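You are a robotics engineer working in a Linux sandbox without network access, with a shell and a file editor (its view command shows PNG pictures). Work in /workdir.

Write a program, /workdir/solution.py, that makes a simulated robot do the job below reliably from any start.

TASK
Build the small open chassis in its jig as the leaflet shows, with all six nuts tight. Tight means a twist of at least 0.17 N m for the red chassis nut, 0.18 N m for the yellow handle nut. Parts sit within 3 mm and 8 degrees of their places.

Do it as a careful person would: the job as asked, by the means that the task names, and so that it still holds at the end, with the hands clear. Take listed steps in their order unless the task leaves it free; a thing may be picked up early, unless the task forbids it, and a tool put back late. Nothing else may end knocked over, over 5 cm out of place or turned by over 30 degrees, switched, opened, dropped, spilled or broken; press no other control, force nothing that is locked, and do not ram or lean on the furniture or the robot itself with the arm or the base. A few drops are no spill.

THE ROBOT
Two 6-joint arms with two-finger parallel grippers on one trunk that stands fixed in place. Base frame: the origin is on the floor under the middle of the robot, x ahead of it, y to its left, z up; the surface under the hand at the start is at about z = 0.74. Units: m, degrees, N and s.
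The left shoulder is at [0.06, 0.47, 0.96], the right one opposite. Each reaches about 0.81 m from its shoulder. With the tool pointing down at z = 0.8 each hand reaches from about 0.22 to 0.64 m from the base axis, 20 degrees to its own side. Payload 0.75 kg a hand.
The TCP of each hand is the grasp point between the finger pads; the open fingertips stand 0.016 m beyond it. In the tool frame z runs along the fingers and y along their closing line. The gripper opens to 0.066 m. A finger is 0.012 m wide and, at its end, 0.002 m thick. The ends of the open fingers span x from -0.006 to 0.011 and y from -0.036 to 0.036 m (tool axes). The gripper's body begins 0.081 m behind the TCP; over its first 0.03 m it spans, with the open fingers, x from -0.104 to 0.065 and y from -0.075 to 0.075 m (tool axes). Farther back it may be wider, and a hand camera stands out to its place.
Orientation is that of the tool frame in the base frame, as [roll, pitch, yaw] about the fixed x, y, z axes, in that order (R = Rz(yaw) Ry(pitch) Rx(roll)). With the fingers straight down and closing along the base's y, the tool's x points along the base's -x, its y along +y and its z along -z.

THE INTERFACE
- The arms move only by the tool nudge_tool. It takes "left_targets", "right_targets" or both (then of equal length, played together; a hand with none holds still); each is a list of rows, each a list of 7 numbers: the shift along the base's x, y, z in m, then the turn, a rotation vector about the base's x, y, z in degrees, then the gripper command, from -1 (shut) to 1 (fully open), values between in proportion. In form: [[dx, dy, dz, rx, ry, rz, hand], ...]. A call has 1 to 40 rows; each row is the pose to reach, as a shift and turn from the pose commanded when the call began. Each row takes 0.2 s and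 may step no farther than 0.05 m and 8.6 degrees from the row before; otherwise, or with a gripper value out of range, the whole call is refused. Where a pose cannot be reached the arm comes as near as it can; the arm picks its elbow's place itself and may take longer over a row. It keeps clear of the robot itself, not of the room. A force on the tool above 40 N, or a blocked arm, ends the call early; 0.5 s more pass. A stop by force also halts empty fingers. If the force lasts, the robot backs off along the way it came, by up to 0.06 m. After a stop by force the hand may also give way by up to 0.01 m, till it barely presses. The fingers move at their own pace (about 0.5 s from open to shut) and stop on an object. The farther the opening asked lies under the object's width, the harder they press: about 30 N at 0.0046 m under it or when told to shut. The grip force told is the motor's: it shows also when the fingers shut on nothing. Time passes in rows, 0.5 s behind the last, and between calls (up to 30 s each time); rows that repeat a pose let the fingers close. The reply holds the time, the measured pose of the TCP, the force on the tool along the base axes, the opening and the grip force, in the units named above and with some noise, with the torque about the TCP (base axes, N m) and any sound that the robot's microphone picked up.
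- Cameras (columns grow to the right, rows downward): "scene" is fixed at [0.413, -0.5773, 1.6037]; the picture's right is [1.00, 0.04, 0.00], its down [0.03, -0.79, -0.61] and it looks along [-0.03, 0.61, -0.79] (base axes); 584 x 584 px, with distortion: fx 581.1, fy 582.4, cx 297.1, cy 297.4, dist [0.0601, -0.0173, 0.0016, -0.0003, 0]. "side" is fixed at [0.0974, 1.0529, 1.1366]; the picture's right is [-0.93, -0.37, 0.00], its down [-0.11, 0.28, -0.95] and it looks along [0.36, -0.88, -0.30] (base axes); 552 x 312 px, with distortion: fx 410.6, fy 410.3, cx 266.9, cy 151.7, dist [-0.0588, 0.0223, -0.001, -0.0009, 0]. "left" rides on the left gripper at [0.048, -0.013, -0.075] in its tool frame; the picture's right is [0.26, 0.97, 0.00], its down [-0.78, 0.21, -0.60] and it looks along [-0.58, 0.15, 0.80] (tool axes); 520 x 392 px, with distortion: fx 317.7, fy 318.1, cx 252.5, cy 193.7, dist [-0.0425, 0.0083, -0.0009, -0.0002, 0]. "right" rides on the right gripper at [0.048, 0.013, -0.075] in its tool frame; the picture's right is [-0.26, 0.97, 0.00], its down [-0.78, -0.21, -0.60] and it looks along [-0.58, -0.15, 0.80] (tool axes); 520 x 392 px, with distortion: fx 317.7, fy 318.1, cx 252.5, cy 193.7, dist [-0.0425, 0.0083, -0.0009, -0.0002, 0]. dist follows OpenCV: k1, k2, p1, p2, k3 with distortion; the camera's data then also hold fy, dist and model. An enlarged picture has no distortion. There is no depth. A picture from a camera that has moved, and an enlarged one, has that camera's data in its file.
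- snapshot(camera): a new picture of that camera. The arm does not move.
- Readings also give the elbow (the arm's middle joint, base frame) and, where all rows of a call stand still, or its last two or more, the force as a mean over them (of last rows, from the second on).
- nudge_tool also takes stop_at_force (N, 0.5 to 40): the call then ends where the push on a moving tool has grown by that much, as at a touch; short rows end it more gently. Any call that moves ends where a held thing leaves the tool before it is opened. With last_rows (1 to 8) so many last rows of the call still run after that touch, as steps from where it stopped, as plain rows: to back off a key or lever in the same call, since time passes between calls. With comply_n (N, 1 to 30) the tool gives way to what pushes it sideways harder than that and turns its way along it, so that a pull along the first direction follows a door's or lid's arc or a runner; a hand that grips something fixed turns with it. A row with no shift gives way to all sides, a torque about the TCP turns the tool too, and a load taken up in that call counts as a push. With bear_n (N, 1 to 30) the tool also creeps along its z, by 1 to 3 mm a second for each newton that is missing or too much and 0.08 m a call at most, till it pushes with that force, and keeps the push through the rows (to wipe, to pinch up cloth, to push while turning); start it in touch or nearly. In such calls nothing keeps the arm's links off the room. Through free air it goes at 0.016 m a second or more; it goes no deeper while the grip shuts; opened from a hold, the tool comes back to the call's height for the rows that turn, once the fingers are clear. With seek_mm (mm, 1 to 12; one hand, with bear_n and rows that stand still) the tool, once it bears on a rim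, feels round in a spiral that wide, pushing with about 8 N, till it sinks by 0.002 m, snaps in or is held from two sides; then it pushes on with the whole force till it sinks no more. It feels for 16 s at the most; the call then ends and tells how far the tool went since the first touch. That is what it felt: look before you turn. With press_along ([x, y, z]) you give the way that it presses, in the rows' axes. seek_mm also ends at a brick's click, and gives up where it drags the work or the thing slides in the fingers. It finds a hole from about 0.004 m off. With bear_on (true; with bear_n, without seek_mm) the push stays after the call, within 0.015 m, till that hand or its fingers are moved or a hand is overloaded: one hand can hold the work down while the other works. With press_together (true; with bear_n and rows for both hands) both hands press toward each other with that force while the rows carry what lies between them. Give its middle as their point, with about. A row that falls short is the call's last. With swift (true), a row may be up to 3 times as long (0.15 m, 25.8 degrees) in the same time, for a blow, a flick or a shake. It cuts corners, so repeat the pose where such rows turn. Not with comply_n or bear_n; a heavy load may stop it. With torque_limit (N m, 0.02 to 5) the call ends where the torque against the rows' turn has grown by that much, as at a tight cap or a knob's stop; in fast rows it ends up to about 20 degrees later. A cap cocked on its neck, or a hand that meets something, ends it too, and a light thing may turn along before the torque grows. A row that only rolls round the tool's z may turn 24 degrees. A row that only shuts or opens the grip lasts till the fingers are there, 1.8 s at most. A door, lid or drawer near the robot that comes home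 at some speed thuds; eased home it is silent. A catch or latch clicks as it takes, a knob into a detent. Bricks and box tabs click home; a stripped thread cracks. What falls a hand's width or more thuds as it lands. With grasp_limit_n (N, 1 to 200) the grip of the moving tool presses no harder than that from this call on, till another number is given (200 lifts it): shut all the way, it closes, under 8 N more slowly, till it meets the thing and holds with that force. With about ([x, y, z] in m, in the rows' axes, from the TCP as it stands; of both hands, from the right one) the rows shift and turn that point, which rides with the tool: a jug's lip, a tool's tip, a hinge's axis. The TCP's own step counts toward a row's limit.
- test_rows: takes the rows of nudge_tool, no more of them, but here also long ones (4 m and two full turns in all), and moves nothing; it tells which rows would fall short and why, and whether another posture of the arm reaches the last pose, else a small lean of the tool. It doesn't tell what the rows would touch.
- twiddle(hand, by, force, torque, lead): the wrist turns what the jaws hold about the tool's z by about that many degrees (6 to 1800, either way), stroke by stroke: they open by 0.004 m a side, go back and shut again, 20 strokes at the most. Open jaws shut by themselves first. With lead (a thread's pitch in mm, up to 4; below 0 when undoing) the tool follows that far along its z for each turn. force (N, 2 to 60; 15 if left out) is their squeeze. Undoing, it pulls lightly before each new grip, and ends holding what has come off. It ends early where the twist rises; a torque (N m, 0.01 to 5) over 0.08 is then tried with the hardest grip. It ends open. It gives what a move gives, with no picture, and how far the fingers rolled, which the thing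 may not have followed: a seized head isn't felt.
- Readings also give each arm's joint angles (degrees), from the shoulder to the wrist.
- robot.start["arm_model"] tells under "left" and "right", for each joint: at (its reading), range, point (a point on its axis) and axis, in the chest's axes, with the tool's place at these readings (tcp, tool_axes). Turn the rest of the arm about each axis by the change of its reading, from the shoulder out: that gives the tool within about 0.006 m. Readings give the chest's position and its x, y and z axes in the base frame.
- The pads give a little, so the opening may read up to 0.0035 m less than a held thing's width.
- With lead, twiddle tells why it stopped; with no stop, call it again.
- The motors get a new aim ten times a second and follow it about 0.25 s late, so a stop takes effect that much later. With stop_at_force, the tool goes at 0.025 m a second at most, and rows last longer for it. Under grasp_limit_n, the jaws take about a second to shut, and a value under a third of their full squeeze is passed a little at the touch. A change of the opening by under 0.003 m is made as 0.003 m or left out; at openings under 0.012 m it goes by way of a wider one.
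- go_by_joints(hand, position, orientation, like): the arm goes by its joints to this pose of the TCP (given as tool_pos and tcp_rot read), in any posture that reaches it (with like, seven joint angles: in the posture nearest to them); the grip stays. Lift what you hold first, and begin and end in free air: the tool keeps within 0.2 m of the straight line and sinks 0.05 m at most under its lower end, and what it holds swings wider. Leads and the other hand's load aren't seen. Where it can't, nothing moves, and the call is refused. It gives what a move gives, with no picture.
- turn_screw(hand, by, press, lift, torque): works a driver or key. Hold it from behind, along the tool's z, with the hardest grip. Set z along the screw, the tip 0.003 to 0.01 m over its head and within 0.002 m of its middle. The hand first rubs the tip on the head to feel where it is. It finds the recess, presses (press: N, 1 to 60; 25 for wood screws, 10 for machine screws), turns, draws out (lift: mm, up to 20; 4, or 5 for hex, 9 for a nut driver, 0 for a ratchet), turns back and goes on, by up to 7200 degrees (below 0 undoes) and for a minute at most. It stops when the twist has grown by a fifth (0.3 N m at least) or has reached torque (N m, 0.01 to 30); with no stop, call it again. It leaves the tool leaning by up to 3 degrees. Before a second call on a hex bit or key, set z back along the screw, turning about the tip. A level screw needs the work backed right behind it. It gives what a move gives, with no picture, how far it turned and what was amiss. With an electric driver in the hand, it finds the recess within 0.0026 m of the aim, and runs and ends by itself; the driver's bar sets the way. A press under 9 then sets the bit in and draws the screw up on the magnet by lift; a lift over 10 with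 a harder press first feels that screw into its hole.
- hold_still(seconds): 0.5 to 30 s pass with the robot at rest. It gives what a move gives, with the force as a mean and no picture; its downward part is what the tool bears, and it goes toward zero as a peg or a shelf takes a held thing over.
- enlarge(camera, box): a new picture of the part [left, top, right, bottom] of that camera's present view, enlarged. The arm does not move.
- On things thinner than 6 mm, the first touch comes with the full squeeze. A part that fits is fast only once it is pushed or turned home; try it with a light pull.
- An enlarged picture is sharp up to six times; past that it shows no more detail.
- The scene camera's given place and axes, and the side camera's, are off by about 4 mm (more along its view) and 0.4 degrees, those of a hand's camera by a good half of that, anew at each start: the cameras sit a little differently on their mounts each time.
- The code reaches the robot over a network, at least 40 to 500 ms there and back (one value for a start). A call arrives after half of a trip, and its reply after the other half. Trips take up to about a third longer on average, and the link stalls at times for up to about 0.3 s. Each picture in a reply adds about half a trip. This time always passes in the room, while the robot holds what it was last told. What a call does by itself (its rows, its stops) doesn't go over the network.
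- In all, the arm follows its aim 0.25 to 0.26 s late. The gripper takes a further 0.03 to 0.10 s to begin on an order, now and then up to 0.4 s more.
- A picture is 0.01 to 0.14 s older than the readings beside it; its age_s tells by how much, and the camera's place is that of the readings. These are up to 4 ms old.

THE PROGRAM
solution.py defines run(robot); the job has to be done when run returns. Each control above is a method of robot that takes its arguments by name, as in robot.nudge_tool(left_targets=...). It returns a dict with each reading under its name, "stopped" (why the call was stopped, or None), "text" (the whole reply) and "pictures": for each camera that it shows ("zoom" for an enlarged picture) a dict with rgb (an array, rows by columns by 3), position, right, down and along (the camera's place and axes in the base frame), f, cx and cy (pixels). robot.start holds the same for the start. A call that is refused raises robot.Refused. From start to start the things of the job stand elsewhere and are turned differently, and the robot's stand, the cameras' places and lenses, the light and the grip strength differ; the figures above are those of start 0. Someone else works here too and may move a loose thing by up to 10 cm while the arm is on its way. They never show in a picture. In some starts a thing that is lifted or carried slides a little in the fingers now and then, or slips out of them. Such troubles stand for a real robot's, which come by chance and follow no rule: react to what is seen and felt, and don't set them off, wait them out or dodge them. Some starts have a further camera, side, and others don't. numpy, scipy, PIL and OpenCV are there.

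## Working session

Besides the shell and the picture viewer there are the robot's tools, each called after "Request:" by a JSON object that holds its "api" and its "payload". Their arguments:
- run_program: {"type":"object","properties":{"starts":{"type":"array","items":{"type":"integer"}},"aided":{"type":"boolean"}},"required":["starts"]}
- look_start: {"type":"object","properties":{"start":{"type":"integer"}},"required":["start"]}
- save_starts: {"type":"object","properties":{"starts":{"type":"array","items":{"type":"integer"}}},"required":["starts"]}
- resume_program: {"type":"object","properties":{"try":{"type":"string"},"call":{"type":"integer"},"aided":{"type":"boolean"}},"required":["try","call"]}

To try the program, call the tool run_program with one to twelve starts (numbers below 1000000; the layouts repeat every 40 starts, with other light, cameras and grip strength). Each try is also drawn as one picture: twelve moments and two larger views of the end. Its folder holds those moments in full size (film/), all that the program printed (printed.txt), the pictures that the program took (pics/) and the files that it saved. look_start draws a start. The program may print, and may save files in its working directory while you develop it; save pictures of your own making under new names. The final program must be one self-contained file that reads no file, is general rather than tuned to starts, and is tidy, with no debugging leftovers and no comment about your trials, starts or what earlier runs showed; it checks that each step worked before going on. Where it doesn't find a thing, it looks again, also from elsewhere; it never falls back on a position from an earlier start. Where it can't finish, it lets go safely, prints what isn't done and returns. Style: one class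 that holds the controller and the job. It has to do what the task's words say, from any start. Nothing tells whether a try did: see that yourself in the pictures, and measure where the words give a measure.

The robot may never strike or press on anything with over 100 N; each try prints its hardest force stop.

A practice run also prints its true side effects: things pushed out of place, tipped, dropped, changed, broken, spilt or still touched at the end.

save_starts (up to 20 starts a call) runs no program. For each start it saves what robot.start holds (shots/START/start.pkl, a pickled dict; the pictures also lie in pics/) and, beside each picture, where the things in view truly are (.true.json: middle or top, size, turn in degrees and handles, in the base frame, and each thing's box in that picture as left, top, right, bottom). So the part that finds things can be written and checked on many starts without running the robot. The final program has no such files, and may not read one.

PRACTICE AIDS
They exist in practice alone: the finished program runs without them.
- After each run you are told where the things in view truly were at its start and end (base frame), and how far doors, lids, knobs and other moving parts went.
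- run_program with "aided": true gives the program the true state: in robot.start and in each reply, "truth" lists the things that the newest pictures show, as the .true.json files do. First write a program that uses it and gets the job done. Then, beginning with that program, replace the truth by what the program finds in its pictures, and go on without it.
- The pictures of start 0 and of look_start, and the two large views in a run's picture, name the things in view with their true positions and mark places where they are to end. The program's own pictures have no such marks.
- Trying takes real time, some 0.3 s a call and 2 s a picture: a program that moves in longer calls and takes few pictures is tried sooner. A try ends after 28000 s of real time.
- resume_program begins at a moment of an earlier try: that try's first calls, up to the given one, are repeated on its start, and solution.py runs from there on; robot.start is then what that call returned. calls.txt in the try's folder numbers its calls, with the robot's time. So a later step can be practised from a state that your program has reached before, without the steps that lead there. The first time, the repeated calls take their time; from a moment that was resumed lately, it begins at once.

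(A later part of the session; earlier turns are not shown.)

```bash
cd /workdir && cat src/f3_planning.py src/f4_handling.py
```

```text
    # ------------------------------------------------------------ planning

    def furniture(self):
        return [new_body("stand", np.eye(4)), new_body("bench", self.jig.pose), self.jig, self.leaflet]

    def standing(self, *left_out):
        """The parts that stand on the table or in the jig."""
        left_out = [*left_out, *(arm.held for arm in self.arms.values())]
        return [part for part in self.parts if not any(part is other for other in left_out)]

    def scene(self, *left_out):
        return obstacles(self.furniture() + self.standing(*left_out))

    def hand_bodies(self, arm, tool, gap):
        return [Record(shape=shape, pose=tool, blur=0) for shape in (draw_gripper(round(gap / MM)), CAMERA_SHAPES[arm.hand])]

    def moving_bodies(self, arm, q):
        """The arm with what it holds."""
        bodies = self.arm_bodies(arm, q)
        return bodies + ([new_body(arm.held.kind, bodies[0].pose @ arm.grasp)] if arm.held else [])

    def rough_joints(self, arm, tools):
        return joints_for(inverse(arm.base) @ tools) - arm.errors[:6]

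    def reach_costs(self, arm, tools, rise):
        """The strain of reaching tool poses from above."""
        above = tools.copy()
        above[..., 2, 3] += rise
        q, q_above = self.rough_joints(arm, tools), self.rough_joints(arm, above)
        return np.where(np.abs(q - q_above).max(-1) < 60 * DEG, np.maximum(strain(q), strain(q_above)), np.inf)

    def new_stop(self, name, grasps, where, rise, play, scene, cost=0.0, place=None, part=None):
        """A spot where a part is taken or left, with the open fingers' play on each side.
        It knows the tool's pose for each grasp and each like way of turning the part there."""
        tools = where @ like_turns(name) @ grasps.poses[:, None]
        return Record(name=name, grasps=grasps, where=where, play=play, scene=scene, cost=cost, place=place, part=part, known={},
                      tools=tools, reach={hand: self.reach_costs(arm, tools, rise) for hand, arm in self.arms.items()})

    def best_turn(self, stop, hand, grasp):
        """The cost and the tool pose of the best way to use a grasp at a stop, crowding counted in."""
        if (hand, grasp) not in stop.known:
            best, costs = (np.inf, None), stop.reach[hand][grasp]
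            for turn in np.argsort(costs):
                if costs[turn] >= best[0]:
                    break
                tool, gap = stop.tools[grasp, turn], stop.grasps.widths[grasp] + 2 * stop.play
                room = clearance(self.hand_bodies(self.arms[hand], tool, gap), stop.scene, 8 * MM)
                cost = costs[turn] + 0.4 * (8 * MM / room - 1) ** 1.5 if room > LEAST_ROOM else np.inf
                best = min(best, (cost, tool), key=lambda option: option[0])
            stop.known[hand, grasp] = best
        return stop.known[hand, grasp]

    def grasp_cost(self, name, hand, grasp):
        """How awkward a grasp is; infinite if the part itself is in the gripper's way."""
        if (name, hand, grasp) not in self.grasp_costs:
            grasps = grasps_for(name)
            hands = self.hand_bodies(self.arms[hand], grasps.poses[grasp], grasps.widths[grasp] + 8 * MM)
            room = clearance(hands, obstacles([new_body(name, np.eye(4))]))
            self.grasp_costs[name, hand, grasp] = grasps.costs[grasp] + (0 if room > 3.5 * MM else 3 if room > 0.3 * MM else np.inf)
        return self.grasp_costs[name, hand, grasp]

    def shun(self, carry, extra):
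        """Makes a grasp and those like it dearer, as they stay unless it works out."""
        name = carry.source.name
        for grasp, tool in enumerate(grasps_for(name).poses):
            if norm(difference(tool, carry.grasp) * [1, 1, 1, 0.1, 0.1, 0.1]) < 0.022:
                self.grasp_costs[name, carry.arm.hand, grasp] = self.grasp_cost(name, carry.arm.hand, grasp) + extra

    def best_carry(self, sources, targets, bound=np.inf):
        """The cheapest way for one hand to take a part from a source to a target, or None."""
        options, best = [], None
        for source, target, hand in itertools.product(sources, targets, HANDS):
            least = source.grasps.costs + source.reach[hand].min(1) + target.reach[hand].min(1) + source.cost + target.cost
            options += [(least[grasp], source, target, hand, grasp) for grasp in np.nonzero(least < bound)[0]]
        for least, source, target, hand, grasp in sorted(options, key=lambda option: option[0]):
            if least >= bound:
                break
            cost = self.grasp_cost(source.name, hand, grasp) + source.cost + target.cost
            for stop in (source, target):
                cost += self.best_turn(stop, hand, grasp)[0] if cost < bound else 0
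            if cost < bound:
                bound = cost
                best = Record(cost=cost, arm=self.arms[hand], source=source, target=target, grasp=source.grasps.poses[grasp],
                              width=source.grasps.widths[grasp], take=source.known[hand, grasp][1], tries=0)
        return best

    def place_stop(self, name, grasps, place, scene):
        return self.new_stop(name, grasps, self.jig.pose @ place, KINDS[name].depth + 0.03, RELEASE_PLAY, scene, place=place)

    def free_stops(self, part, grasps, rest):
        """Stops on the table, clear of everything, where a part can be put down in a resting pose.
        Half of them lie where both hands reach best, the others are spread out."""
        around, scene = obstacles([self.jig, self.leaflet] + self.standing(part)), self.scene(part)
        yaws, options = np.arange(0, 360 / rest.turns, 22.5) * DEG, []
        for spot, yaw in itertools.product(level_grid(np.arange(-0.19, 0.1, 0.02), np.arange(-0.42, 0.43, 0.02)), yaws):
            body = new_body(part.kind, self.jig.pose @ pose(spot, rot_z(yaw)) @ rest.pose)
            corners = apply(inverse(self.jig.pose), box_corners(body))
            if corners[:, 0].min() > -0.215 and np.abs(corners[:, 1]).max() < 0.51:
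                options.append(body)
        central = sorted(options, key=lambda body: body.pose[0, 3] + 1.5 * abs(body.pose[1, 3]))
        spread = [options[k] for k in np.argsort(np.arange(len(options)) * 0.618034 % 1)]
        stops = []
        for bodies in (central, spread):
            rooms = ((body, clearance([body], around, 25 * MM)) for body in bodies)
            for body, room in itertools.islice((pair for pair in rooms if pair[1] > 10 * MM), 40):
                stops.append(self.new_stop(part.kind, grasps, body.pose, 0.1, OPEN_PLAY, scene, 0.5 * (25 * MM / room - 1)))
        return stops

    def best_chain(self, sources, targets, rest):
        """The first carry of the cheapest way from a source to a target: direct, or by way of a rest on the table."""
        best = self.best_carry(sources, targets)
        bound = best.cost if best else np.inf
        for source in sources if bound > RELAY_COST else []:
            for stop in self.free_stops(source.part, source.grasps, rest):
                second = self.best_carry([stop], targets, bound - RELAY_COST)
                first = second and self.best_carry([source], [stop], bound - RELAY_COST - second.cost)
                if first:
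                    best, bound = first, first.cost + second.cost + RELAY_COST
        return best

    def plan(self, name):
        """The next carry for a kind of part. What lies on the jig goes first, and so do the places farthest off."""
        kind, grasps, parts = KINDS[name], grasps_for(name), self.loose(name)
        parts = [part for part in parts if self.over_jig(core_of(part))] or parts
        sources = [self.new_stop(name, grasps, part.pose, 0.1, OPEN_PLAY, self.scene(part), part=part) for part in parts]
        for place in sorted(self.open_places(name), key=self.remoteness, reverse=True):
            scene = self.scene(*(part for part in parts if self.over_jig(core_of(part))))
            carry = self.best_chain(sources, [self.place_stop(name, grasps, place, scene)], kind.rests[0])
            if carry:
                return carry
        for source in sources:
            carry = self.best_chain([source], self.free_stops(source.part, grasps, kind.rests[0]), kind.rests[1])
            if carry:
                return carry
        raise RuntimeError(f"no hand can get at a {kind.title}")

    def remoteness(self, place):
        return min(norm(arm.base[:2, 3] - (self.jig.pose @ place)[:2, 3]) for arm in self.arms.values())

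    def landing(self, arm):
        """Where the held part goes, and its pose there: as planned if the grasp as it now is allows, else on the table."""
        part, target = arm.held, arm.carry.target
        grasps = Record(poses=inverse(arm.grasp)[None], widths=[arm.carry.width])

        def options():
            if target.place is not None and arm.carry.tries < 3:
                yield [self.place_stop(part.kind, grasps, target.place, self.scene())]
            if target.place is None:
                yield [self.new_stop(part.kind, grasps, target.where, 0.1, RELEASE_PLAY, self.scene())]
            for rest in KINDS[part.kind].rests:
                yield self.free_stops(part, grasps, rest)
        for stops in options():
            stop = min(stops, key=lambda stop: stop.cost + self.best_turn(stop, arm.hand, 0)[0], default=None)
            if stop and stop.known[arm.hand, 0][1] is not None:
                return stop.place, stop.known[arm.hand, 0][1] @ arm.grasp
        raise RuntimeError(f"the {KINDS[part.kind].title} cannot be put down anywhere")

    # ------------------------------------------------------------ travelling

    def lowest(self, arm, q):
        """How far over the table the hand and its load are in a posture."""
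        gripper, camera, _, _, *load = self.moving_bodies(arm, q)
        return min(apply(body.pose, body.shape.cloud)[:, 2].min() for body in (gripper, camera, *load)) - TABLE

    def route(self, arm, goal):
        """A path that leads up, across over the tops of all loose parts, and down to a posture; None if none is clear."""
        scene = obstacles(self.furniture() + self.standing() + self.arm_bodies(self.other(arm)))
        needs = [max(CRUISE - self.lowest(arm, q), 0) for q in (arm.q, goal)]
        routes = []
        for first, last, fold in itertools.product((0, 0.04, 0.08, 0.16), (0, 0.04, 0.08, 0.16), (0, 0.35, 0.7, 1)):
            up, down = hoist(arm.q, needs[0] + first), hoist(goal, needs[1] + last)[::-1]
            routes.append((up, [up[-1], folded(up[-1], fold), folded(down[0], fold), down[0]], down))
        routes.sort(key=lambda legs: leg_lengths(sum(legs, [])).sum())
        for room, (up, across, down) in itertools.product((14 * MM, 6 * MM), routes):
            postures = sweep(across, 0.02)
            postures = [postures[k] for k in np.argsort(np.arange(len(postures)) * 0.618034 % 1)]
            if all(leeway(q) > -2 * DEG and self.lowest(arm, q) > CRUISE - 0.01
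                   and clearance(self.moving_bodies(arm, q), scene, 0.02) > room for q in postures):
                return [q for leg in (up, across, down) if leg_lengths(leg).sum() > MM for q in sweep(leg)] + [goal]
        return None

    def travel(self, arm, goal, gap=None):
        """Goes to a posture, and there sets the fingers to a gap."""
        arm.base = moved(arm.shoulder, arm.errors[6:12])
        self.update_tool(arm)
        path = self.route(arm, goal)
        if path is None:
            raise RuntimeError(f"the {arm.hand} arm finds no clear way")
        self.follow(arm, path, learn=0.3)
        if gap is not None and abs(gap - arm.gap) > 2 * MM:
            self.set_gap(arm, gap)

    def parkings(self, arm):
        """Folded postures out of the way; those first that hide least of the table's middle from the fixed cameras."""
        middle = level_grid(np.arange(0.3, 0.66, 0.03), np.arange(-0.24, 0.3, 0.03)) + EZ * (TABLE + 0.05)
        postures = [np.array([np.sign(arm.base[1, 3]) * swing, -35, 125, 0, 80, 0]) * DEG for swing in (60, 90, 30, 0)]
        return sorted(postures, key=lambda q: sum(hidden(middle, eye.pose[:3, 3], world_solids(self.arm_bodies(arm, q))).sum()
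                                                  for eye in self.eyes.values()))

    def park(self, arm):
        if np.abs(arm.q - arm.parking).max() > 5 * DEG:
            self.travel(arm, arm.parking)

    # ------------------------------------------------------------ measuring

    def fit(self, views, movers, start=3 * MM):
        """Fits the views' eyes, what is built so far, and the movers, each of which comes with its doubt."""
        built = [part for part in self.placed() if not any(part is body for body, _ in movers)]
        movers = movers + [(part, on_table(0.5 * MM, 0.6 * DEG)) for part in built]
        bodies = [body for body, _ in movers]
        priors = [(thing, thing.pose, doubt) for thing, doubt in movers + [(view.eye, view.eye.doubt) for view in views]]
        return fit_edges(views, [self.jig] + bodies, priors, [self.leaflet] + self.standing(*bodies), start)

    def correct(self, arm, eye):
        """Sets the arm's whole frame off so that its camera is where it was measured; this holds nearby."""
        held = arm.held and arm.held.pose
        arm.base = eye.pose @ inverse(self.tool_at(arm, eye.q) @ arm.mount) @ arm.base
        if arm.held:
            arm.grasp = inverse(self.tool_at(arm, eye.q)) @ held
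        self.update_tool(arm)

    def confirm(self, arm, part):
        """Finds a part anew from above it, since it or its neighbours may have been moved."""
        before, spots = part.pose, self.table_spots(2.5 * MM)
        views = [self.look(arm.hand), self.look_round("scene", core_of(part), 0.13)]
        self.doubt_parts(views)
        self.forget(part)
        guesses = [new_body(part.kind, before) for _ in range(2)]
        for view, guess in zip(views, guesses):
            fit_edges([view], [guess], [(guess, before, on_table(8 * MM, 8 * DEG))], self.masks(), 5 * MM)
        found = [guess for guess in guesses if guess.match > MATCHED]
        for view in views:
            found += self.candidates(view, spots[norm(spots - before[:3, 3] * [1, 1, 0] - EZ * TABLE) < 0.13], False)
        known = len(self.parts)
        self.adopt(found, views, MATCHED + 0.06)
        near = [new for new in self.parts[known:] if new.kind == part.kind and norm((new.pose - before)[:3, 3]) < 12 * MM]
        if not near:
            raise RuntimeError(f"the {KINDS[part.kind].title} is not where it was")
        self.forget(near[0])
        self.parts.append(part)
        part.pose = min(near[0].pose @ like_turns(part.kind), key=lambda turned: norm(difference(turned, before)[3:]))

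    def locate(self, arm, part, start):
        """Measures a loose part and its neighbours with the hand's own camera."""
        view = self.look(arm.hand, box_corners(part), 0.012 + start)
        near = [other for other in self.loose() if other is not part and in_picture(view, project(view, box_corners(other))[0]).any()]
        self.fit([view], [(part, on_table(2 * start, 6 * DEG))] + [(other, on_table(3 * MM, 3 * DEG)) for other in near], start)
        self.correct(arm, view.eye)
        if part.match < 0.3:
            raise RuntimeError(f"the hand's camera does not see the {KINDS[part.kind].title}")

    def measure(self, arm, part, goal, thorough=False):
        """Measures a part in or at the hand against the jig and what is built in it, with every camera that sees it.
        Where it is not found at once, or if asked to be thorough, it also tries slips in the fingers."""
        points, before = np.vstack([box_corners(part), box_corners(new_body(part.kind, goal))]), part.pose
        views = [self.look(camera, points, 0.03) for camera in (arm.hand, *self.eyes)]
        self.fit(views, [(part, in_space(2 * MM, 2 * DEG))])
        if arm.held and (thorough or part.match < 0.5):
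            tips = arm.tool @ pose(FINGERTIP)
            slips = [new_body(part.kind, tips @ pose(np.array([x, 0, z]) * MM, rot_y(tilt * DEG)) @ inverse(tips) @ before)
                     for x, z, tilt in itertools.product((-16, -8, 0, 8, 16), (-8, 0, 8), (-24, -12, 0, 12, 24))]
            for slip in slips:
                fit_edges(views, [slip], [(slip, slip.pose, in_space(4 * MM, 6 * DEG))], self.masks(), 4 * MM)
            part.pose = max([part, *slips], key=lambda body: body.match * body.seen / (body.seen + 20)).pose
            self.fit(views, [(part, in_space(2 * MM, 2 * DEG))], 2 * MM)
        self.correct(arm, views[0].eye)
        for eye in self.eyes.values():
            eye.doubt = eye.covariance + in_space(0.1 * MM, 0.005 * DEG)
        if part.match < 0.35:
            raise RuntimeError(f"the cameras do not see the {KINDS[part.kind].title} where it should be")
        return views[0].eye

    def seat_for(self, name, nominal):
        """A nominal seat, shifted and turned onto the pegs as they stand."""
        holes = apply(nominal, KINDS[name].holes)
        pegs = [(peg, part) for part in self.placed() for peg in apply(part.pose, KINDS[part.kind].pegs)]
        mates = [min(pegs, key=lambda peg: norm((peg[0] - hole)[:2])) for hole in holes] if name != "foot" else []
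        if not mates:
            return nominal
        ends = np.array([peg for peg, _ in mates])
        heading = np.arctan2(*(ends[-1] - ends[0])[1::-1]) if len(ends) > 1 else yaw_of(mates[0][1].pose)
        turn = 0 if KINDS[name].nut else wrap(heading - yaw_of(nominal), np.pi / 2)
        return moved(nominal, np.r_[(ends - holes).mean(0)[:2], 0, 0, 0, turn])

    @staticmethod
    def height_over(part, seat):
        """How far the higher of the part's holes is over its seat."""
        return apply(part.pose, KINDS[part.kind].holes)[:, 2].max() - seat[2, 3]

    # ------------------------------------------------------------ taking and leaving

    def pick(self, carry):
        arm, part = carry.arm, carry.source.part
        self.park(self.other(arm))
        self.focus, grasp, tips = core_of(part), inverse(part.pose) @ carry.take, pose(FINGERTIP)
        gap, q = carry.width + 2 * OPEN_PLAY, self.joints_to(arm, carry.take)
        self.travel(arm, hoist(q, max(CRUISE - self.lowest(arm, q), 0.08))[-1], FULL_GAP)
        self.confirm(arm, part)
        if (clearance(self.hand_bodies(arm, part.pose @ grasp, gap), self.scene(part)) < 0
                or leeway(self.joints_to(arm, part.pose @ grasp)) < -DEG):
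            raise RuntimeError(f"the {KINDS[part.kind].title} cannot be taken as planned")
        self.follow(arm, sweep([arm.q, hoist(self.joints_to(arm, part.pose @ grasp), 0.045)[-1]], 0.03), gap)
        self.locate(arm, part, 4 * MM)
        goal = part.pose @ grasp @ tips
        self.move(arm, raised(part.pose @ grasp, 0.03), raised(part.pose @ grasp, 5 * MM), step=0.012)
        self.settle(arm, tips, goal, 0.02, 1.2 * MM)
        self.dip(arm, tips, goal[2, 3] + 0.5 * MM)
        self.set_gap(arm, 0, rows=4, grasp_limit_n=200)
        if not carry.width - 4 * MM < arm.gap < carry.width + 3 * MM:
            raise RuntimeError(f"the fingers did not close on the {KINDS[part.kind].title}")
        centred = inverse(arm.tool) @ part.pose
        centred[1, 3] -= apply(centred, grasp[:3, 3])[1]
        arm.held, arm.grasp, arm.carry = part, centred, carry
        self.rise(arm, 0.03)

    def deliver(self, arm):
        """Takes the held part to its place, or to a spot on the table."""
        place, goal = self.landing(arm)
        arm.carry.tries += 1
        self.park(self.other(arm))
        if place is None:
            self.put_down(arm, goal)
        else:
            self.insert(arm, goal)
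        if arm.carry.tries == 1:
            self.shun(arm.carry, -1)

    def put_down(self, arm, goal):
        self.travel(arm, self.joints_to(arm, raised(goal, 0.015) @ inverse(arm.grasp)))
        self.measure(arm, arm.held, goal)
        self.move(arm, raised(goal, 4 * MM) @ inverse(arm.grasp), raised(goal, -1.5 * MM) @ inverse(arm.grasp), step=4 * MM)
        part = self.release(arm, goal)
        self.locate(arm, part, 4 * MM)

    def insert(self, arm, nominal):
        """Sets the held part over its pegs or pocket, sees that it has entered, and lowers it onto its seat."""
        part, kind = arm.held, KINDS[arm.held.kind]
        self.travel(arm, self.joints_to(arm, raised(nominal, kind.depth + 0.012) @ inverse(arm.grasp)))
        self.measure(arm, part, nominal, arm.carry.tries > 1)
        for attempt in range(5):
            seat = self.enter(arm, nominal)
            if self.height_over(part, seat) < kind.depth - ENTERED:
                break
            self.move(arm, raised(arm.tool, 8 * MM), step=4 * MM)
            self.measure(arm, part, nominal, attempt == 1)
        else:
            raise RuntimeError(f"the {kind.title} does not enter its place")
        self.push_home(arm, seat)
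        self.release(arm, raised(seat, NUT_RUN - 2 * MM) if kind.nut else seat)
        self.measure(arm, part, seat)
        part.place, part.tight = self.place_of(part), False
        if part.place is None:
            raise RuntimeError(f"the {kind.title} has not stayed in its place")
        part.pose = pose([*part.pose[:2, 3], (part.pose if kind.nut else seat)[2, 3]], rot_z(yaw_of(part.pose)))

    def enter(self, arm, nominal):
        """Lines the held part up just over its pegs and dips it; returns its seat."""
        part, kind = arm.held, KINDS[arm.held.kind]
        for count in range(4):
            seat, before = self.seat_for(part.kind, nominal), part.pose
            self.settle(arm, arm.grasp, raised(seat, kind.depth), kind.lever, 0.35 * MM)
            if count and norm(difference(part.pose, before) * [1, 1, 1, 0.1, 0.1, 0.1]) < 3 * MM:
                break
            self.measure(arm, part, nominal)
        for depth in (3 * MM, 5 * MM):
            self.dip(arm, arm.grasp, seat[2, 3] + kind.depth - depth)
            self.measure(arm, part, nominal)
            if not 0.4 * MM < kind.depth - self.height_over(part, seat) < ENTERED:
                break
        return self.seat_for(part.kind, nominal)

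    def push_home(self, arm, seat):
        """Slides the held part down its pegs; where it catches, it is wriggled. A nut goes only as far as the thread."""
        part, kind = arm.held, KINDS[arm.held.kind]
        end = raised(seat, NUT_RUN - 1.5 * MM) if kind.nut else seat
        for attempt in range(4):
            height = self.height_over(part, end)
            if height > 1.2 * MM:
                wriggle = [pose([x * MM, y * MM, height - 2 * MM], rot_z(yaw * MM / (kind.lever + 0.01)))
                           for x, y, yaw in attempt * np.array([[1, 1, 1], [-1, 1, -1], [-1, -1, 1], [1, -1, -1]])]
                steps = [*(wriggle if attempt else []), pose([0, 0, -1.5 * MM])]
                self.move(arm, *(end @ step @ inverse(arm.grasp) for step in steps), step=2 * MM if attempt else 6 * MM)
                self.measure(arm, part, seat)
            if self.height_over(part, end) <= 1.2 * MM:
                return
        raise RuntimeError(f"the {kind.title} does not go down onto its seat")

    def release(self, arm, where):
        """Lets go of the held part, which is to stay where it is said to be, and lifts the hand off it."""
        part, arm.held = arm.held, None
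        part.pose, self.focus = where, where[:3, 3]
        self.set_gap(arm, arm.carry.width + 2 * RELEASE_PLAY, rows=3)
        self.rise(arm, 0.04)
        return part
```

```bash
cd /workdir && cat src/f5_nuts.py src/f6_job.py; cat devtools.py; cat lg.sh sk.py st.py dbg.py
```

```text
    # ------------------------------------------------------------ turning nuts

    @staticmethod
    def stroke_tools(centre, lean, yaws):
        """Tool poses round a nut whose underside is at the centre."""
        tip = centre + EZ * (NUT_TIP + 3 * MM * abs(np.sin(lean)))
        return np.array([pose(tip - turn @ FINGERTIP, turn) for turn in (tool_turn(yaw, lean) for yaw in yaws)])

    def best_strokes(self, nut):
        """The hand, the lean and the clockwise run of yaws that give the longest stroke on a nut."""
        seat, scene = (self.jig.pose @ nut.place)[:3, 3], self.scene(nut)
        width, step = KINDS[nut.kind].holds[0].width, 3 * DEG
        yaws, best = -step * np.arange(240), Record(worth=1)
        for arm, lean in itertools.product(self.arms.values(), np.array([0, *range(10, 56, 5)]) * DEG):
            tools = self.stroke_tools(seat, lean, yaws)
            q = self.rough_joints(arm, tools)
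            free = [leeway(q[k]) > 3 * DEG and q[k, 2] > 25 * DEG
                    and clearance(self.hand_bodies(arm, tools[k], width + 8 * MM), scene) > 2 * MM for k in range(120)] * 2
            first = 0
            for k in range(240):
                if not free[k] or np.abs(q[k] - q[k - 1]).max() > 3 * step:
                    first = k + (not free[k])
                worth = min(k - first, 120 if lean == 0 else 40) * (1 - lean / (300 * DEG))
                if worth > best.worth:
                    best = Record(worth=worth, arm=arm, lean=lean, start=yaws[first], span=(k - first) * step, gap=width + 8 * MM)
        if best.worth == 1:
            raise RuntimeError(f"no hand can turn the {KINDS[nut.kind].title}")
        return best

    def stroke(self, strokes, centre, span, grip):
        """Grips the nut, turns it through the span, and goes back with open fingers. Tells what was felt at the end."""
        arm, swift = strokes.arm, bool(strokes.lean == 0 and span > 90 * DEG)
        yaws = strokes.start - paced(span, (22 if swift else 7) * DEG)
        path = [self.joints_to(arm, tool) for tool in self.stroke_tools(centre, strokes.lean, [strokes.start, *yaws])]
        self.follow(arm, path + path[-1:], 0, swift=swift, grasp_limit_n=grip)
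        felt = Record(gap=arm.gap, lag=(arm.aim - arm.q)[5], lags=(arm.q - path[-1]) / DEG, torque=arm.torque * 10, force=arm.force)
        self.follow(arm, path[::-1], strokes.gap, swift=swift)
        return felt

    def tighten(self, nut):
        """Runs a nut down its thread, watching its height, and then turns it on till it resists a firm grip."""
        strokes, seat = self.best_strokes(nut), self.jig.pose @ nut.place
        arm, self.focus = strokes.arm, seat[:3, 3]
        self.park(self.other(arm))

        def start():
            return self.stroke_tools(nut.pose[:3, 3], strokes.lean, [strokes.start])[0]
        self.travel(arm, self.joints_to(arm, raised(start(), 0.025)), strokes.gap)
        self.measure(arm, nut, seat)
        self.move(arm, start(), step=8 * MM)
        for _ in range(16):
            self.measure(arm, nut, seat)
            left = nut.pose[2, 3] - seat[2, 3]
            count = int(min(left - 0.35 * MM, 2 * MM) / PITCH * 2 * np.pi / strokes.span)
            if count < 1:
                break
            for _ in range(count):
                self.stroke(strokes, nut.pose[:3, 3] - EZ * min(left, MM), strokes.span, RUNNING_GRIP)
        else:
            raise RuntimeError(f"the {KINDS[nut.kind].title} does not run down")
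        centre, span, resisted = np.r_[nut.pose[:2, 3], seat[2, 3]], min(strokes.span, 60 * DEG), 0
        for _ in range(int(700 * DEG / span)):
            felt = self.stroke(strokes, centre, span, TIGHTENING_GRIP)
            resisted += felt.lag > 1.5 * DEG
            if resisted == 2:
                break
        self.rise(arm, 0.04)
        self.measure(arm, nut, seat)
        nut.tight = resisted == 2 and abs(nut.pose[2, 3] - seat[2, 3]) < 0.6 * MM
        if not nut.tight:
            raise RuntimeError(f"the {KINDS[nut.kind].title} has not come tight")

    # ------------------------------------------------------------ the leaflet's steps

    def prepare(self):
        """Finds the jig and the leaflet, measures cameras and arms against the jig, and finds the parts."""
        for arm in self.arms.values():
            self.take_aim(arm)
            self.calibrate_mount(arm)
        for k, camera in itertools.product(range(4), self.eyes):
            for arm in self.arms.values():
                arm.parking = self.parkings(arm)[k]
                self.follow(arm, sweep([arm.q, arm.parking]), learn=0.3)
            self.jig = self.find_jig(camera)
            if self.jig.match > MATCHED:
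                break
        else:
            raise RuntimeError("the jig is not in sight")
        self.leaflet = new_body("leaflet", self.jig.pose @ pose([0.12, 0, 0]))
        self.calibrate_eyes()
        self.find_leaflet()
        for arm in self.arms.values():
            self.calibrate_arm(arm)
            self.park(arm)
        self.survey()
        self.prepared = True

    def take_stock(self):
        """After a setback: frees and lifts the hands, and looks at what has become of the parts."""
        focus = self.focus
        for arm in self.arms.values():
            if arm.held and not self.holds(arm):
                focus = arm.tool[:3, 3]
                self.forget(arm.held)
                arm.held = None
        for arm in self.arms.values():
            if not arm.held and arm.grip < -0.99:
                self.set_gap(arm, arm.gap + 2 * OPEN_PLAY, rows=3)
            if self.lowest(arm, arm.q) < CRUISE - 0.01:
                self.rise(arm, CRUISE - self.lowest(arm, arm.q))
        if not any(arm.held for arm in self.arms.values()):
            self.survey(focus)

    def next_step(self):
        """Does what comes next by the leaflet, and tells whether there was anything to do."""
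        holders = [arm for arm in self.arms.values() if arm.held]
        slack = [part for part in self.placed() if KINDS[part.kind].nut and not part.tight]
        name = next((name for name in KINDS if self.open_places(name)), None)
        if holders:
            self.deliver(holders[0])
        elif slack:
            self.tighten(slack[0])
        elif name and not self.loose(name):
            raise RuntimeError(f"a {KINDS[name].title} is not to be found")
        elif name:
            carry = self.plan(name)
            self.shun(carry, 1)
            self.pick(carry)
        return bool(holders or slack or name)

    def build(self):
        """Works through the steps, taking stock after each setback, and ends with free hands."""
        idle, done = 0, 0
        while idle < 24:
            try:
                if not self.prepared:
                    self.prepare()
                elif self.upset:
                    self.take_stock()
                elif not self.next_step():
                    break
                self.upset = False
            except (RuntimeError, ValueError, self.robot.Refused) as setback:
                self.report(setback)
                self.upset = True
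            progress = sum(1 + part.tight for part in self.placed())
            idle, done = (0, progress) if progress > done else (idle + 1, done)
        self.leave()

    def report(self, setback):
        print(f"Setback: {setback}")

    def leave(self):
        """Puts down what is still held, takes the hands away, and says what is not done."""
        for arm in self.arms.values():
            try:
                if arm.held:
                    arm.carry.tries = 3
                    self.deliver(arm)
                if self.prepared:
                    self.park(arm)
            except (RuntimeError, ValueError, self.robot.Refused) as setback:
                self.report(setback)
        undone = [f"{len(self.open_places(name))} x {kind.title} not in place" for name, kind in KINDS.items() if self.open_places(name)]
        undone += [f"{KINDS[part.kind].title} not tight" for part in self.placed() if KINDS[part.kind].nut and not part.tight]
        print("Not done: " + "; ".join(undone) if undone else "The chassis is built and its six nuts are tight.")


def run(robot):
    ChassisBuilder(robot).build()
import pickle,glob,sys,time,json,os
sys.path.insert(0,'/workdir')
from util import tile, plot
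np.set_printoptions(precision=2,suppress=True,linewidth=200)
U6=np.array([1e3]*3+[1/DEG]*3)
def undist(p):
    if p.get('dist') is None: return p
    K=np.array([[p['f'],0,p['cx']],[0,p['fy'],p['cy']],[0,0,1]]); K2=K.copy(); K2[1,1]=p['f']
    q=dict(p); q['rgb']=cv2.undistort(p['rgb'],K,np.array(p['dist']),None,K2); q['dist']=None; return q
def overlay(view,sets,k=1):
    im=cv2.resize(view.rgb,None,fx=k,fy=k,interpolation=cv2.INTER_CUBIC)
    for s in sets:
        if s.view is not view: continue
        px=(project(view,apply(s.body.pose,s.local))[0]+0.5)*k-0.5
        for p,t in zip(px,getattr(s,'trust',np.ones(len(px)))):
            cv2.circle(im,(int(round(p[0]*16)),int(round(p[1]*16))),10,(0,255,0) if t>0.4 else (255,0,255),-1,cv2.LINE_AA,4)
    return im
NAMES={'chassis foot':'foot','long black rail':'long','black cross rail':'cross','silver upright':'upright','blue board carrier':'carrier','orange carrying handle':'handle','red chassis nut':'red','yellow handle nut':'yellow'}
def true_bodies(things):
    return [new_body(NAMES[t['name']],pose([*t['centre'][:2],0.74],rot_z(t['yaw']*DEG))) for t in things if t['name'] in NAMES]
_logf=[None]
def log(*a):
    if _logf[0] is None: _logf[0]=open('log.txt','w')
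    print(*a,file=_logf[0],flush=True)
#!/bin/bash
# lg.sh run from to : compact log
awk -v a=${2:-0} -v b=${3:-99999} '$1>=a && $1<=b' runs/$1/log.txt | grep -v "DUMP\|travel\|  fit[0-9]\|TEXT.*allow a turn" | sed 's/  */ /g' | cut -c1-${4:-150}
import sys,re,ast
d=sys.argv[1]; a,b=int(sys.argv[2]),int(sys.argv[3]); run=[]
def flush():
    global run
    if run: print('   strokes',run[0][0],' '.join(f"{r[1]['gap']:.1f}/{r[1]['lag']:.1f}/{float(r[1]['torque'].strip('[]').split()[2]):.1f}" for r in run)); run=[]
for l in open(f'runs/{d}/log.txt'):
    w=l.split()
    if not w or not w[0].isdigit() or not a<=int(w[0])<=b: continue
    if w[2]=='stroke':
        if run and run[0][0]!=w[3]: flush()
        run.append((w[3],ast.literal_eval(l[l.index('{'):]))); continue
    if re.search(r'DUMP|travel|  fit\d|allow a turn|settle',l) or (len(w)>3 and w[2].startswith(('carrier[','handle[','red[','yellow[','long[','upright[','cross[','foot['))): continue
    flush(); print(' '.join(w)[:int(sys.argv[4]) if len(sys.argv)>4 else 110])
flush()
import sys,cv2,numpy as np
d=sys.argv[1]; ims=[cv2.imread(f'runs/{d}/fit{int(k):03d}.jpg') for k in sys.argv[2:]]
w=max(i.shape[1] for i in ims); ims=[np.pad(i,((0,0),(0,w-i.shape[1]),(0,0))) for i in ims]
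cv2.imwrite('/tmp/v.png',np.vstack(ims))
from dev import *
exec(open('/workdir/expbase.py').read())
def log(*a): print(*a)
def state(d,call): return X.load(Record(),glob.glob(f'runs/{d}/state_{call}_*')[0])
```

```bash
cd /workdir && ls runs | tail -12; ls runs/024_start7 | head -5; python3 sk.py 024_start7 560 840 140
```

```text
022_start17
022_start2
022_start4
023_start4
024_start0
024_start12
024_start13
024_start17
024_start19
024_start2
024_start4
024_start7
calls.txt
film
film.png
fit001.jpg
fit002.jpg
564 1040s measured red [-0.2 -0.5 11.9 -1.2 -0.4 -0.4] F [-7.7 6.6 3.1] gap 22.4
568 1045s measured red [0.1 0.1 9.9 -0.5 -0.2 -0.3] F [3.9 -3.7 2.6] gap 22.4
572 1049s measured red [2.0 -1.6 6.2 1.6 0.4 0.3] F [6.1 -4.1 4.6] gap 22.4
577 1055s measured red [0.6 -0.5 6.3 0.3 -0.1 -0.9] F [1.8 -2.3 -6.2] gap 30.4
577 1055s DELIVERED red [59.8 90.2 68.8 -0.0 0.0 -30.9] True
578 1060s STROKES left lean 45 -54 51
582 1065s measured red [0.4 -0.1 6.3 0.1 -0.4 -1.2] F [-0.5 1.2 3.1] gap 30.4
586 1070s measured red [0.4 -0.1 6.2 0.1 -0.6 -1.8] F [-6.6 4.9 4.6] gap 30.4
   strokes 12 21.8/0.3/1.8 21.8/0.3/1.5 21.8/-0.5/2.0 21.8/-0.2/2.0 21.8/0.2/1.4 21.8/-0.3/2.3 21.8/-0.3/2.4 21.8/-0.3/2.3 21.8/0.1/1.7 21.8/0.1/2.4 21.8/-0.3/1.9 21.8/-0.1/2.1 21.8/0.3/2.5 21.8/-0.1/1.6
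617 1194s measured red [-0.0 -0.1 4.5 0.1 -0.4 -2.2] F [13.1 -7.1 -8.5] gap 31.7
   strokes 12 21.8/-0.2/2.2 21.8/0.1/2.4 21.8/-0.2/1.8 21.8/-0.6/2.2 21.8/0.4/2.2 21.8/-0.3/1.9 21.8/0.0/1.9 21.8/0.1/2.1 21.8/-0.6/2.5 21.8/0.1/1.6 21.8/0.0/2.2 21.8/0.3/2.0 21.8/0.1/2.1 21.8/0.2/1.9
648 1318s measured red [0.3 -0.4 2.7 0.1 -0.2 -2.4] F [9.4 -6.6 -7.8] gap 31.7
   strokes 12 21.8/0.4/1.9 21.8/0.5/2.2 21.8/0.7/2.2 21.8/0.2/1.9 21.8/-0.1/1.9 21.8/0.4/1.6 21.8/0.2/2.2 21.8/0.1/2.2 21.8/0.3/2.1 21.8/0.3/2.1 21.8/0.0/1.9 21.8/0.4/1.7 21.8/-0.4/2.3 21.8/0.6/2.2
679 1438s measured red [0.4 -0.5 0.9 0.2 -0.2 -2.5] F [12.4 -8.7 -8.3] gap 31.7
   strokes 12 21.8/0.6/1.8 21.8/-0.1/2.3 21.8/-0.1/1.7 21.8/-0.2/2.2
690 1475s measured red [0.4 -0.5 0.4 0.1 -0.4 -2.6] F [12.8 -8.3 -8.4] gap 31.9
   strokes 24 21.3/0.2/2.0 21.3/1.0/3.4 21.1/0.1/2.6 22.4/0.4/2.0 22.4/0.3/2.1 22.7/0.5/1.9 22.7/0.4/2.7 22.7/0.5/2.6 22.7/0.9/2.3 22.7/0.5/2.8 22.7/0.5/0.4 22.7/0.5/2.9 22.7/0.0/2.4
720 1584s measured red [0.3 -0.4 0.4 0.3 -0.1 -2.6] F [2.9 -2.6 -7.5] gap 32.8
720 1584s SETBACK RuntimeError('the red nut has not come tight') < next_step:2066 next_step:1929 tighten:2053 tighten:1878
732 1622s SURVEY [536.7 38.4 802.5] missing {} 11s
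733 1629s STROKES left lean 35 -51 51
740 1651s measured red [0.3 0.2 0.4 -0.0 -0.0 -2.6] F [-2.7 -2.6 10.8] gap 32.3
744 1656s measured red [0.7 -0.3 0.2 0.5 -0.1 -2.7] F [-17.8 12.4 29.7] gap 32.8
746 1667s STOPPED stopped in row 9 (left hand): the arm was blocked (hand on something outside); the commanded pose is now the measured one
746 1667s TEXT ['stops so far: 1', 'stopped in row 9 (left hand): the arm was blocked (hand on something outside); the commanded pose is now
746 1667s SETBACK RuntimeError('stopped in row 9 (left hand): the arm was blocked (hand on something outside); the commanded pose is now the
754 1678s SURVEY [536.7 38.4 802.5] missing {} 1s
755 1683s STROKES left lean 35 -51 51
760 1690s measured red [-0.2 0.1 0.6 0.1 -0.1 -2.8] F [-4.3 0.5 13.5] gap 33.4
764 1695s measured red [0.5 -0.3 0.4 0.6 -0.1 -2.9] F [-16.3 11.6 32.0] gap 33.7
765 1701s STOPPED stopped in row 10 (left hand): the force on the tool passed its limit at 96 N (the readings are from after the stop); the 
765 1701s SETBACK RuntimeError('stopped in row 10 (left hand): the force on the tool passed its limit at 96 N (the readings are from after t
774 1715s SURVEY [536.7 38.4 802.5] missing {} 1s
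775 1720s STROKES left lean 35 -51 51
780 1727s measured red [0.5 -0.3 0.5 0.3 -0.0 -3.1] F [4.2 -6.2 18.0] gap 31.9
784 1732s measured red [0.6 -0.6 0.3 0.8 0.0 -3.0] F [-17.1 12.4 33.7] gap 32.1
785 1737s STOPPED stopped in row 1 (left hand): the force on the tool passed its limit at 40 N (the readings are from after the stop); the c
785 1737s SETBACK RuntimeError('stopped in row 1 (left hand): the force on the tool passed its limit at 40 N (the readings are from after th
794 1748s SURVEY [536.7 38.4 802.5] missing {} 1s
795 1753s STROKES left lean 45 -54 51
800 1760s measured red [0.3 0.5 0.3 -0.1 -0.2 -3.1] F [-1.5 -0.1 22.4] gap 32.3
801 1766s STOPPED stopped in row 9 (left hand): the force on the tool passed its limit at 40 N (the readings are from after the stop); the c
801 1766s SETBACK RuntimeError('stopped in row 9 (left hand): the force on the tool passed its limit at 40 N (the readings are from after th
808 1777s SURVEY [536.7 38.4 802.5] missing {} 2s
809 1782s STROKES left lean 45 -54 51
814 1790s measured red [0.3 1.1 0.2 -0.5 -0.1 -3.1] F [2.9 -3.8 22.1] gap 32.3
815 1796s STOPPED stopped in row 9 (left hand): the force on the tool passed its limit at 40 N (the readings are from after the stop); the c
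815 1796s SETBACK RuntimeError('stopped in row 9 (left hand): the force on the tool passed its limit at 40 N (the readings are from after th
822 1807s SURVEY [536.7 38.4 802.5] missing {} 2s
823 1812s STROKES left lean 45 -54 51
828 1820s measured red [0.2 1.5 0.1 -0.7 -0.1 -3.1] F [0.9 -3.8 23.2] gap 33.2
829 1826s STOPPED stopped in row 10 (left hand): the force on the tool passed its limit at 40 N (the readings are from after the stop); the 
829 1826s SETBACK RuntimeError('stopped in row 10 (left hand): the force on the tool passed its limit at 40 N (the readings are from after t
829 1826s END cpu 125
```

```bash
cd /workdir && awk '$1>=715 && $1<=746' runs/024_start7/log.txt | cut -c1-170; ls runs/024_start7/film; ls runs/024_start7/pics | tail -5
```

```text
 716  1582s      stroke 24 {'gap': 22.7, 'lag': 0.03, 'lags': '[-0.3 -0.4 0.6 -0.4 -0.6 -0.1]', 'torque': '[-1.5 -1.3 2.4]', 'force': '[-20.0 9.7 2.0]'}
 720  1584s     fit78 red m=0.72 n=266 d [-0.2 0.1 0.0 0.2 0.3 -0.0] sd [0.1 0.2 0.1 0.3 0.4 1.8] eyes [0.66, 0.65, 0.69] [-0.7 -1.6 -2.2 -0.7 -0.5 1.1] 0.3s
 720  1584s    measured red [0.3 -0.4 0.4 0.3 -0.1 -2.6] F [2.9 -2.6 -7.5] gap 32.8
 720  1584s SETBACK RuntimeError('the red nut has not come tight') < next_step:2066 next_step:1929 tighten:2053 tighten:1878
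 721  1589s DUMP
 724  1596s   travel left [-33.6 9.3 99.9 -9.9 54.4 34.7] [-0.2 -0.2 0.0 0.2 -0.3 -0.3] 0.1s
 728  1612s   travel left [60.0 -35.0 125.0 0.0 80.0 0.0] [-0.1 -0.6 0.4 0.0 -0.6 -0.2] 0.2s
 730  1622s   travel right [62.9 34.6 46.6 3.5 108.4 26.7] [0.1 0.1 -0.4 0.1 0.4 0.1] 0.2s
 732  1622s SURVEY [536.7 38.4 802.5] missing {} 11s
 732  1622s     carrier[26.1 -401.4 0.0 0.0] carrier[-36.4 -221.3 0.0 0.0] handle[-20.5 -173.6 0.0 0.0] upright[-65.8 353.6 0.0 0.0] upright[-136.3 291.3 0.0 0.0] red[-15
 733  1629s DUMP
 733  1629s STROKES left lean 35 -51 51
 734  1638s   travel right [-0.0 -35.0 125.0 0.0 80.0 0.0] [0.1 -0.3 -0.0 -0.1 0.2 -0.1] 0.2s
 737  1651s   travel left [-40.2 43.7 69.9 -10.6 32.4 20.3] [-1.3 -1.0 -0.4 -0.9 -0.8 -1.5] 0.3s
 740  1651s     fit79 red m=0.71 n=287 d [-0.0 0.6 0.0 -0.3 0.0 -0.1] sd [0.1 0.1 0.1 0.3 0.3 1.7] eyes [0.64, 0.64, 0.69] [-0.3 -0.2 -1.4 -0.2 -0.4 -0.0] 0.4s
 740  1651s    measured red [0.3 0.2 0.4 -0.0 -0.0 -2.6] F [-2.7 -2.6 10.8] gap 32.3
 744  1656s     fit80 red m=0.72 n=273 d [0.4 -0.5 -0.2 0.5 -0.1 -0.0] sd [0.1 0.2 0.1 0.3 0.4 1.7] eyes [0.65, 0.65, 0.7] [-0.6 0.4 -0.4 -0.1 -0.3 -0.0] 0.4s
 744  1656s    measured red [0.7 -0.3 0.2 0.5 -0.1 -2.7] F [-17.8 12.4 29.7] gap 32.8
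 746  1667s STOPPED stopped in row 9 (left hand): the arm was blocked (hand on something outside); the commanded pose is now the measured one
 746  1667s TEXT ['stops so far: 1', 'stopped in row 9 (left hand): the arm was blocked (hand on something outside); the commanded pose is now the measured one']
 746  1667s SETBACK RuntimeError('stopped in row 9 (left hand): the arm was blocked (hand on something outside); the commanded pose is now the measured one') < next_step:
00_0s.png
01_50s.png
02_111s.png
03_197s.png
04_316s.png
05_440s.png
06_671s.png
07_922s.png
08_1139s.png
09_1334s.png
10_1647s.png
11_1826s.png
886_zoom.png
887_zoom.json
887_zoom.png
888_zoom.json
888_zoom.png
```

```bash
cd /workdir && python3 st.py 024_start7 76 79 80 && python3 -c "
import cv2,numpy as np
a=[cv2.imread('runs/024_start7/film/'+f) for f in ('09_1334s.png','10_1647s.png','11_1826s.png')]
print([x.shape for x in a]); cv2.imwrite('/tmp/v2.png',np.hstack(a))"
```

```text
[(400, 640, 3), (400, 640, 3), (400, 640, 3)]
```

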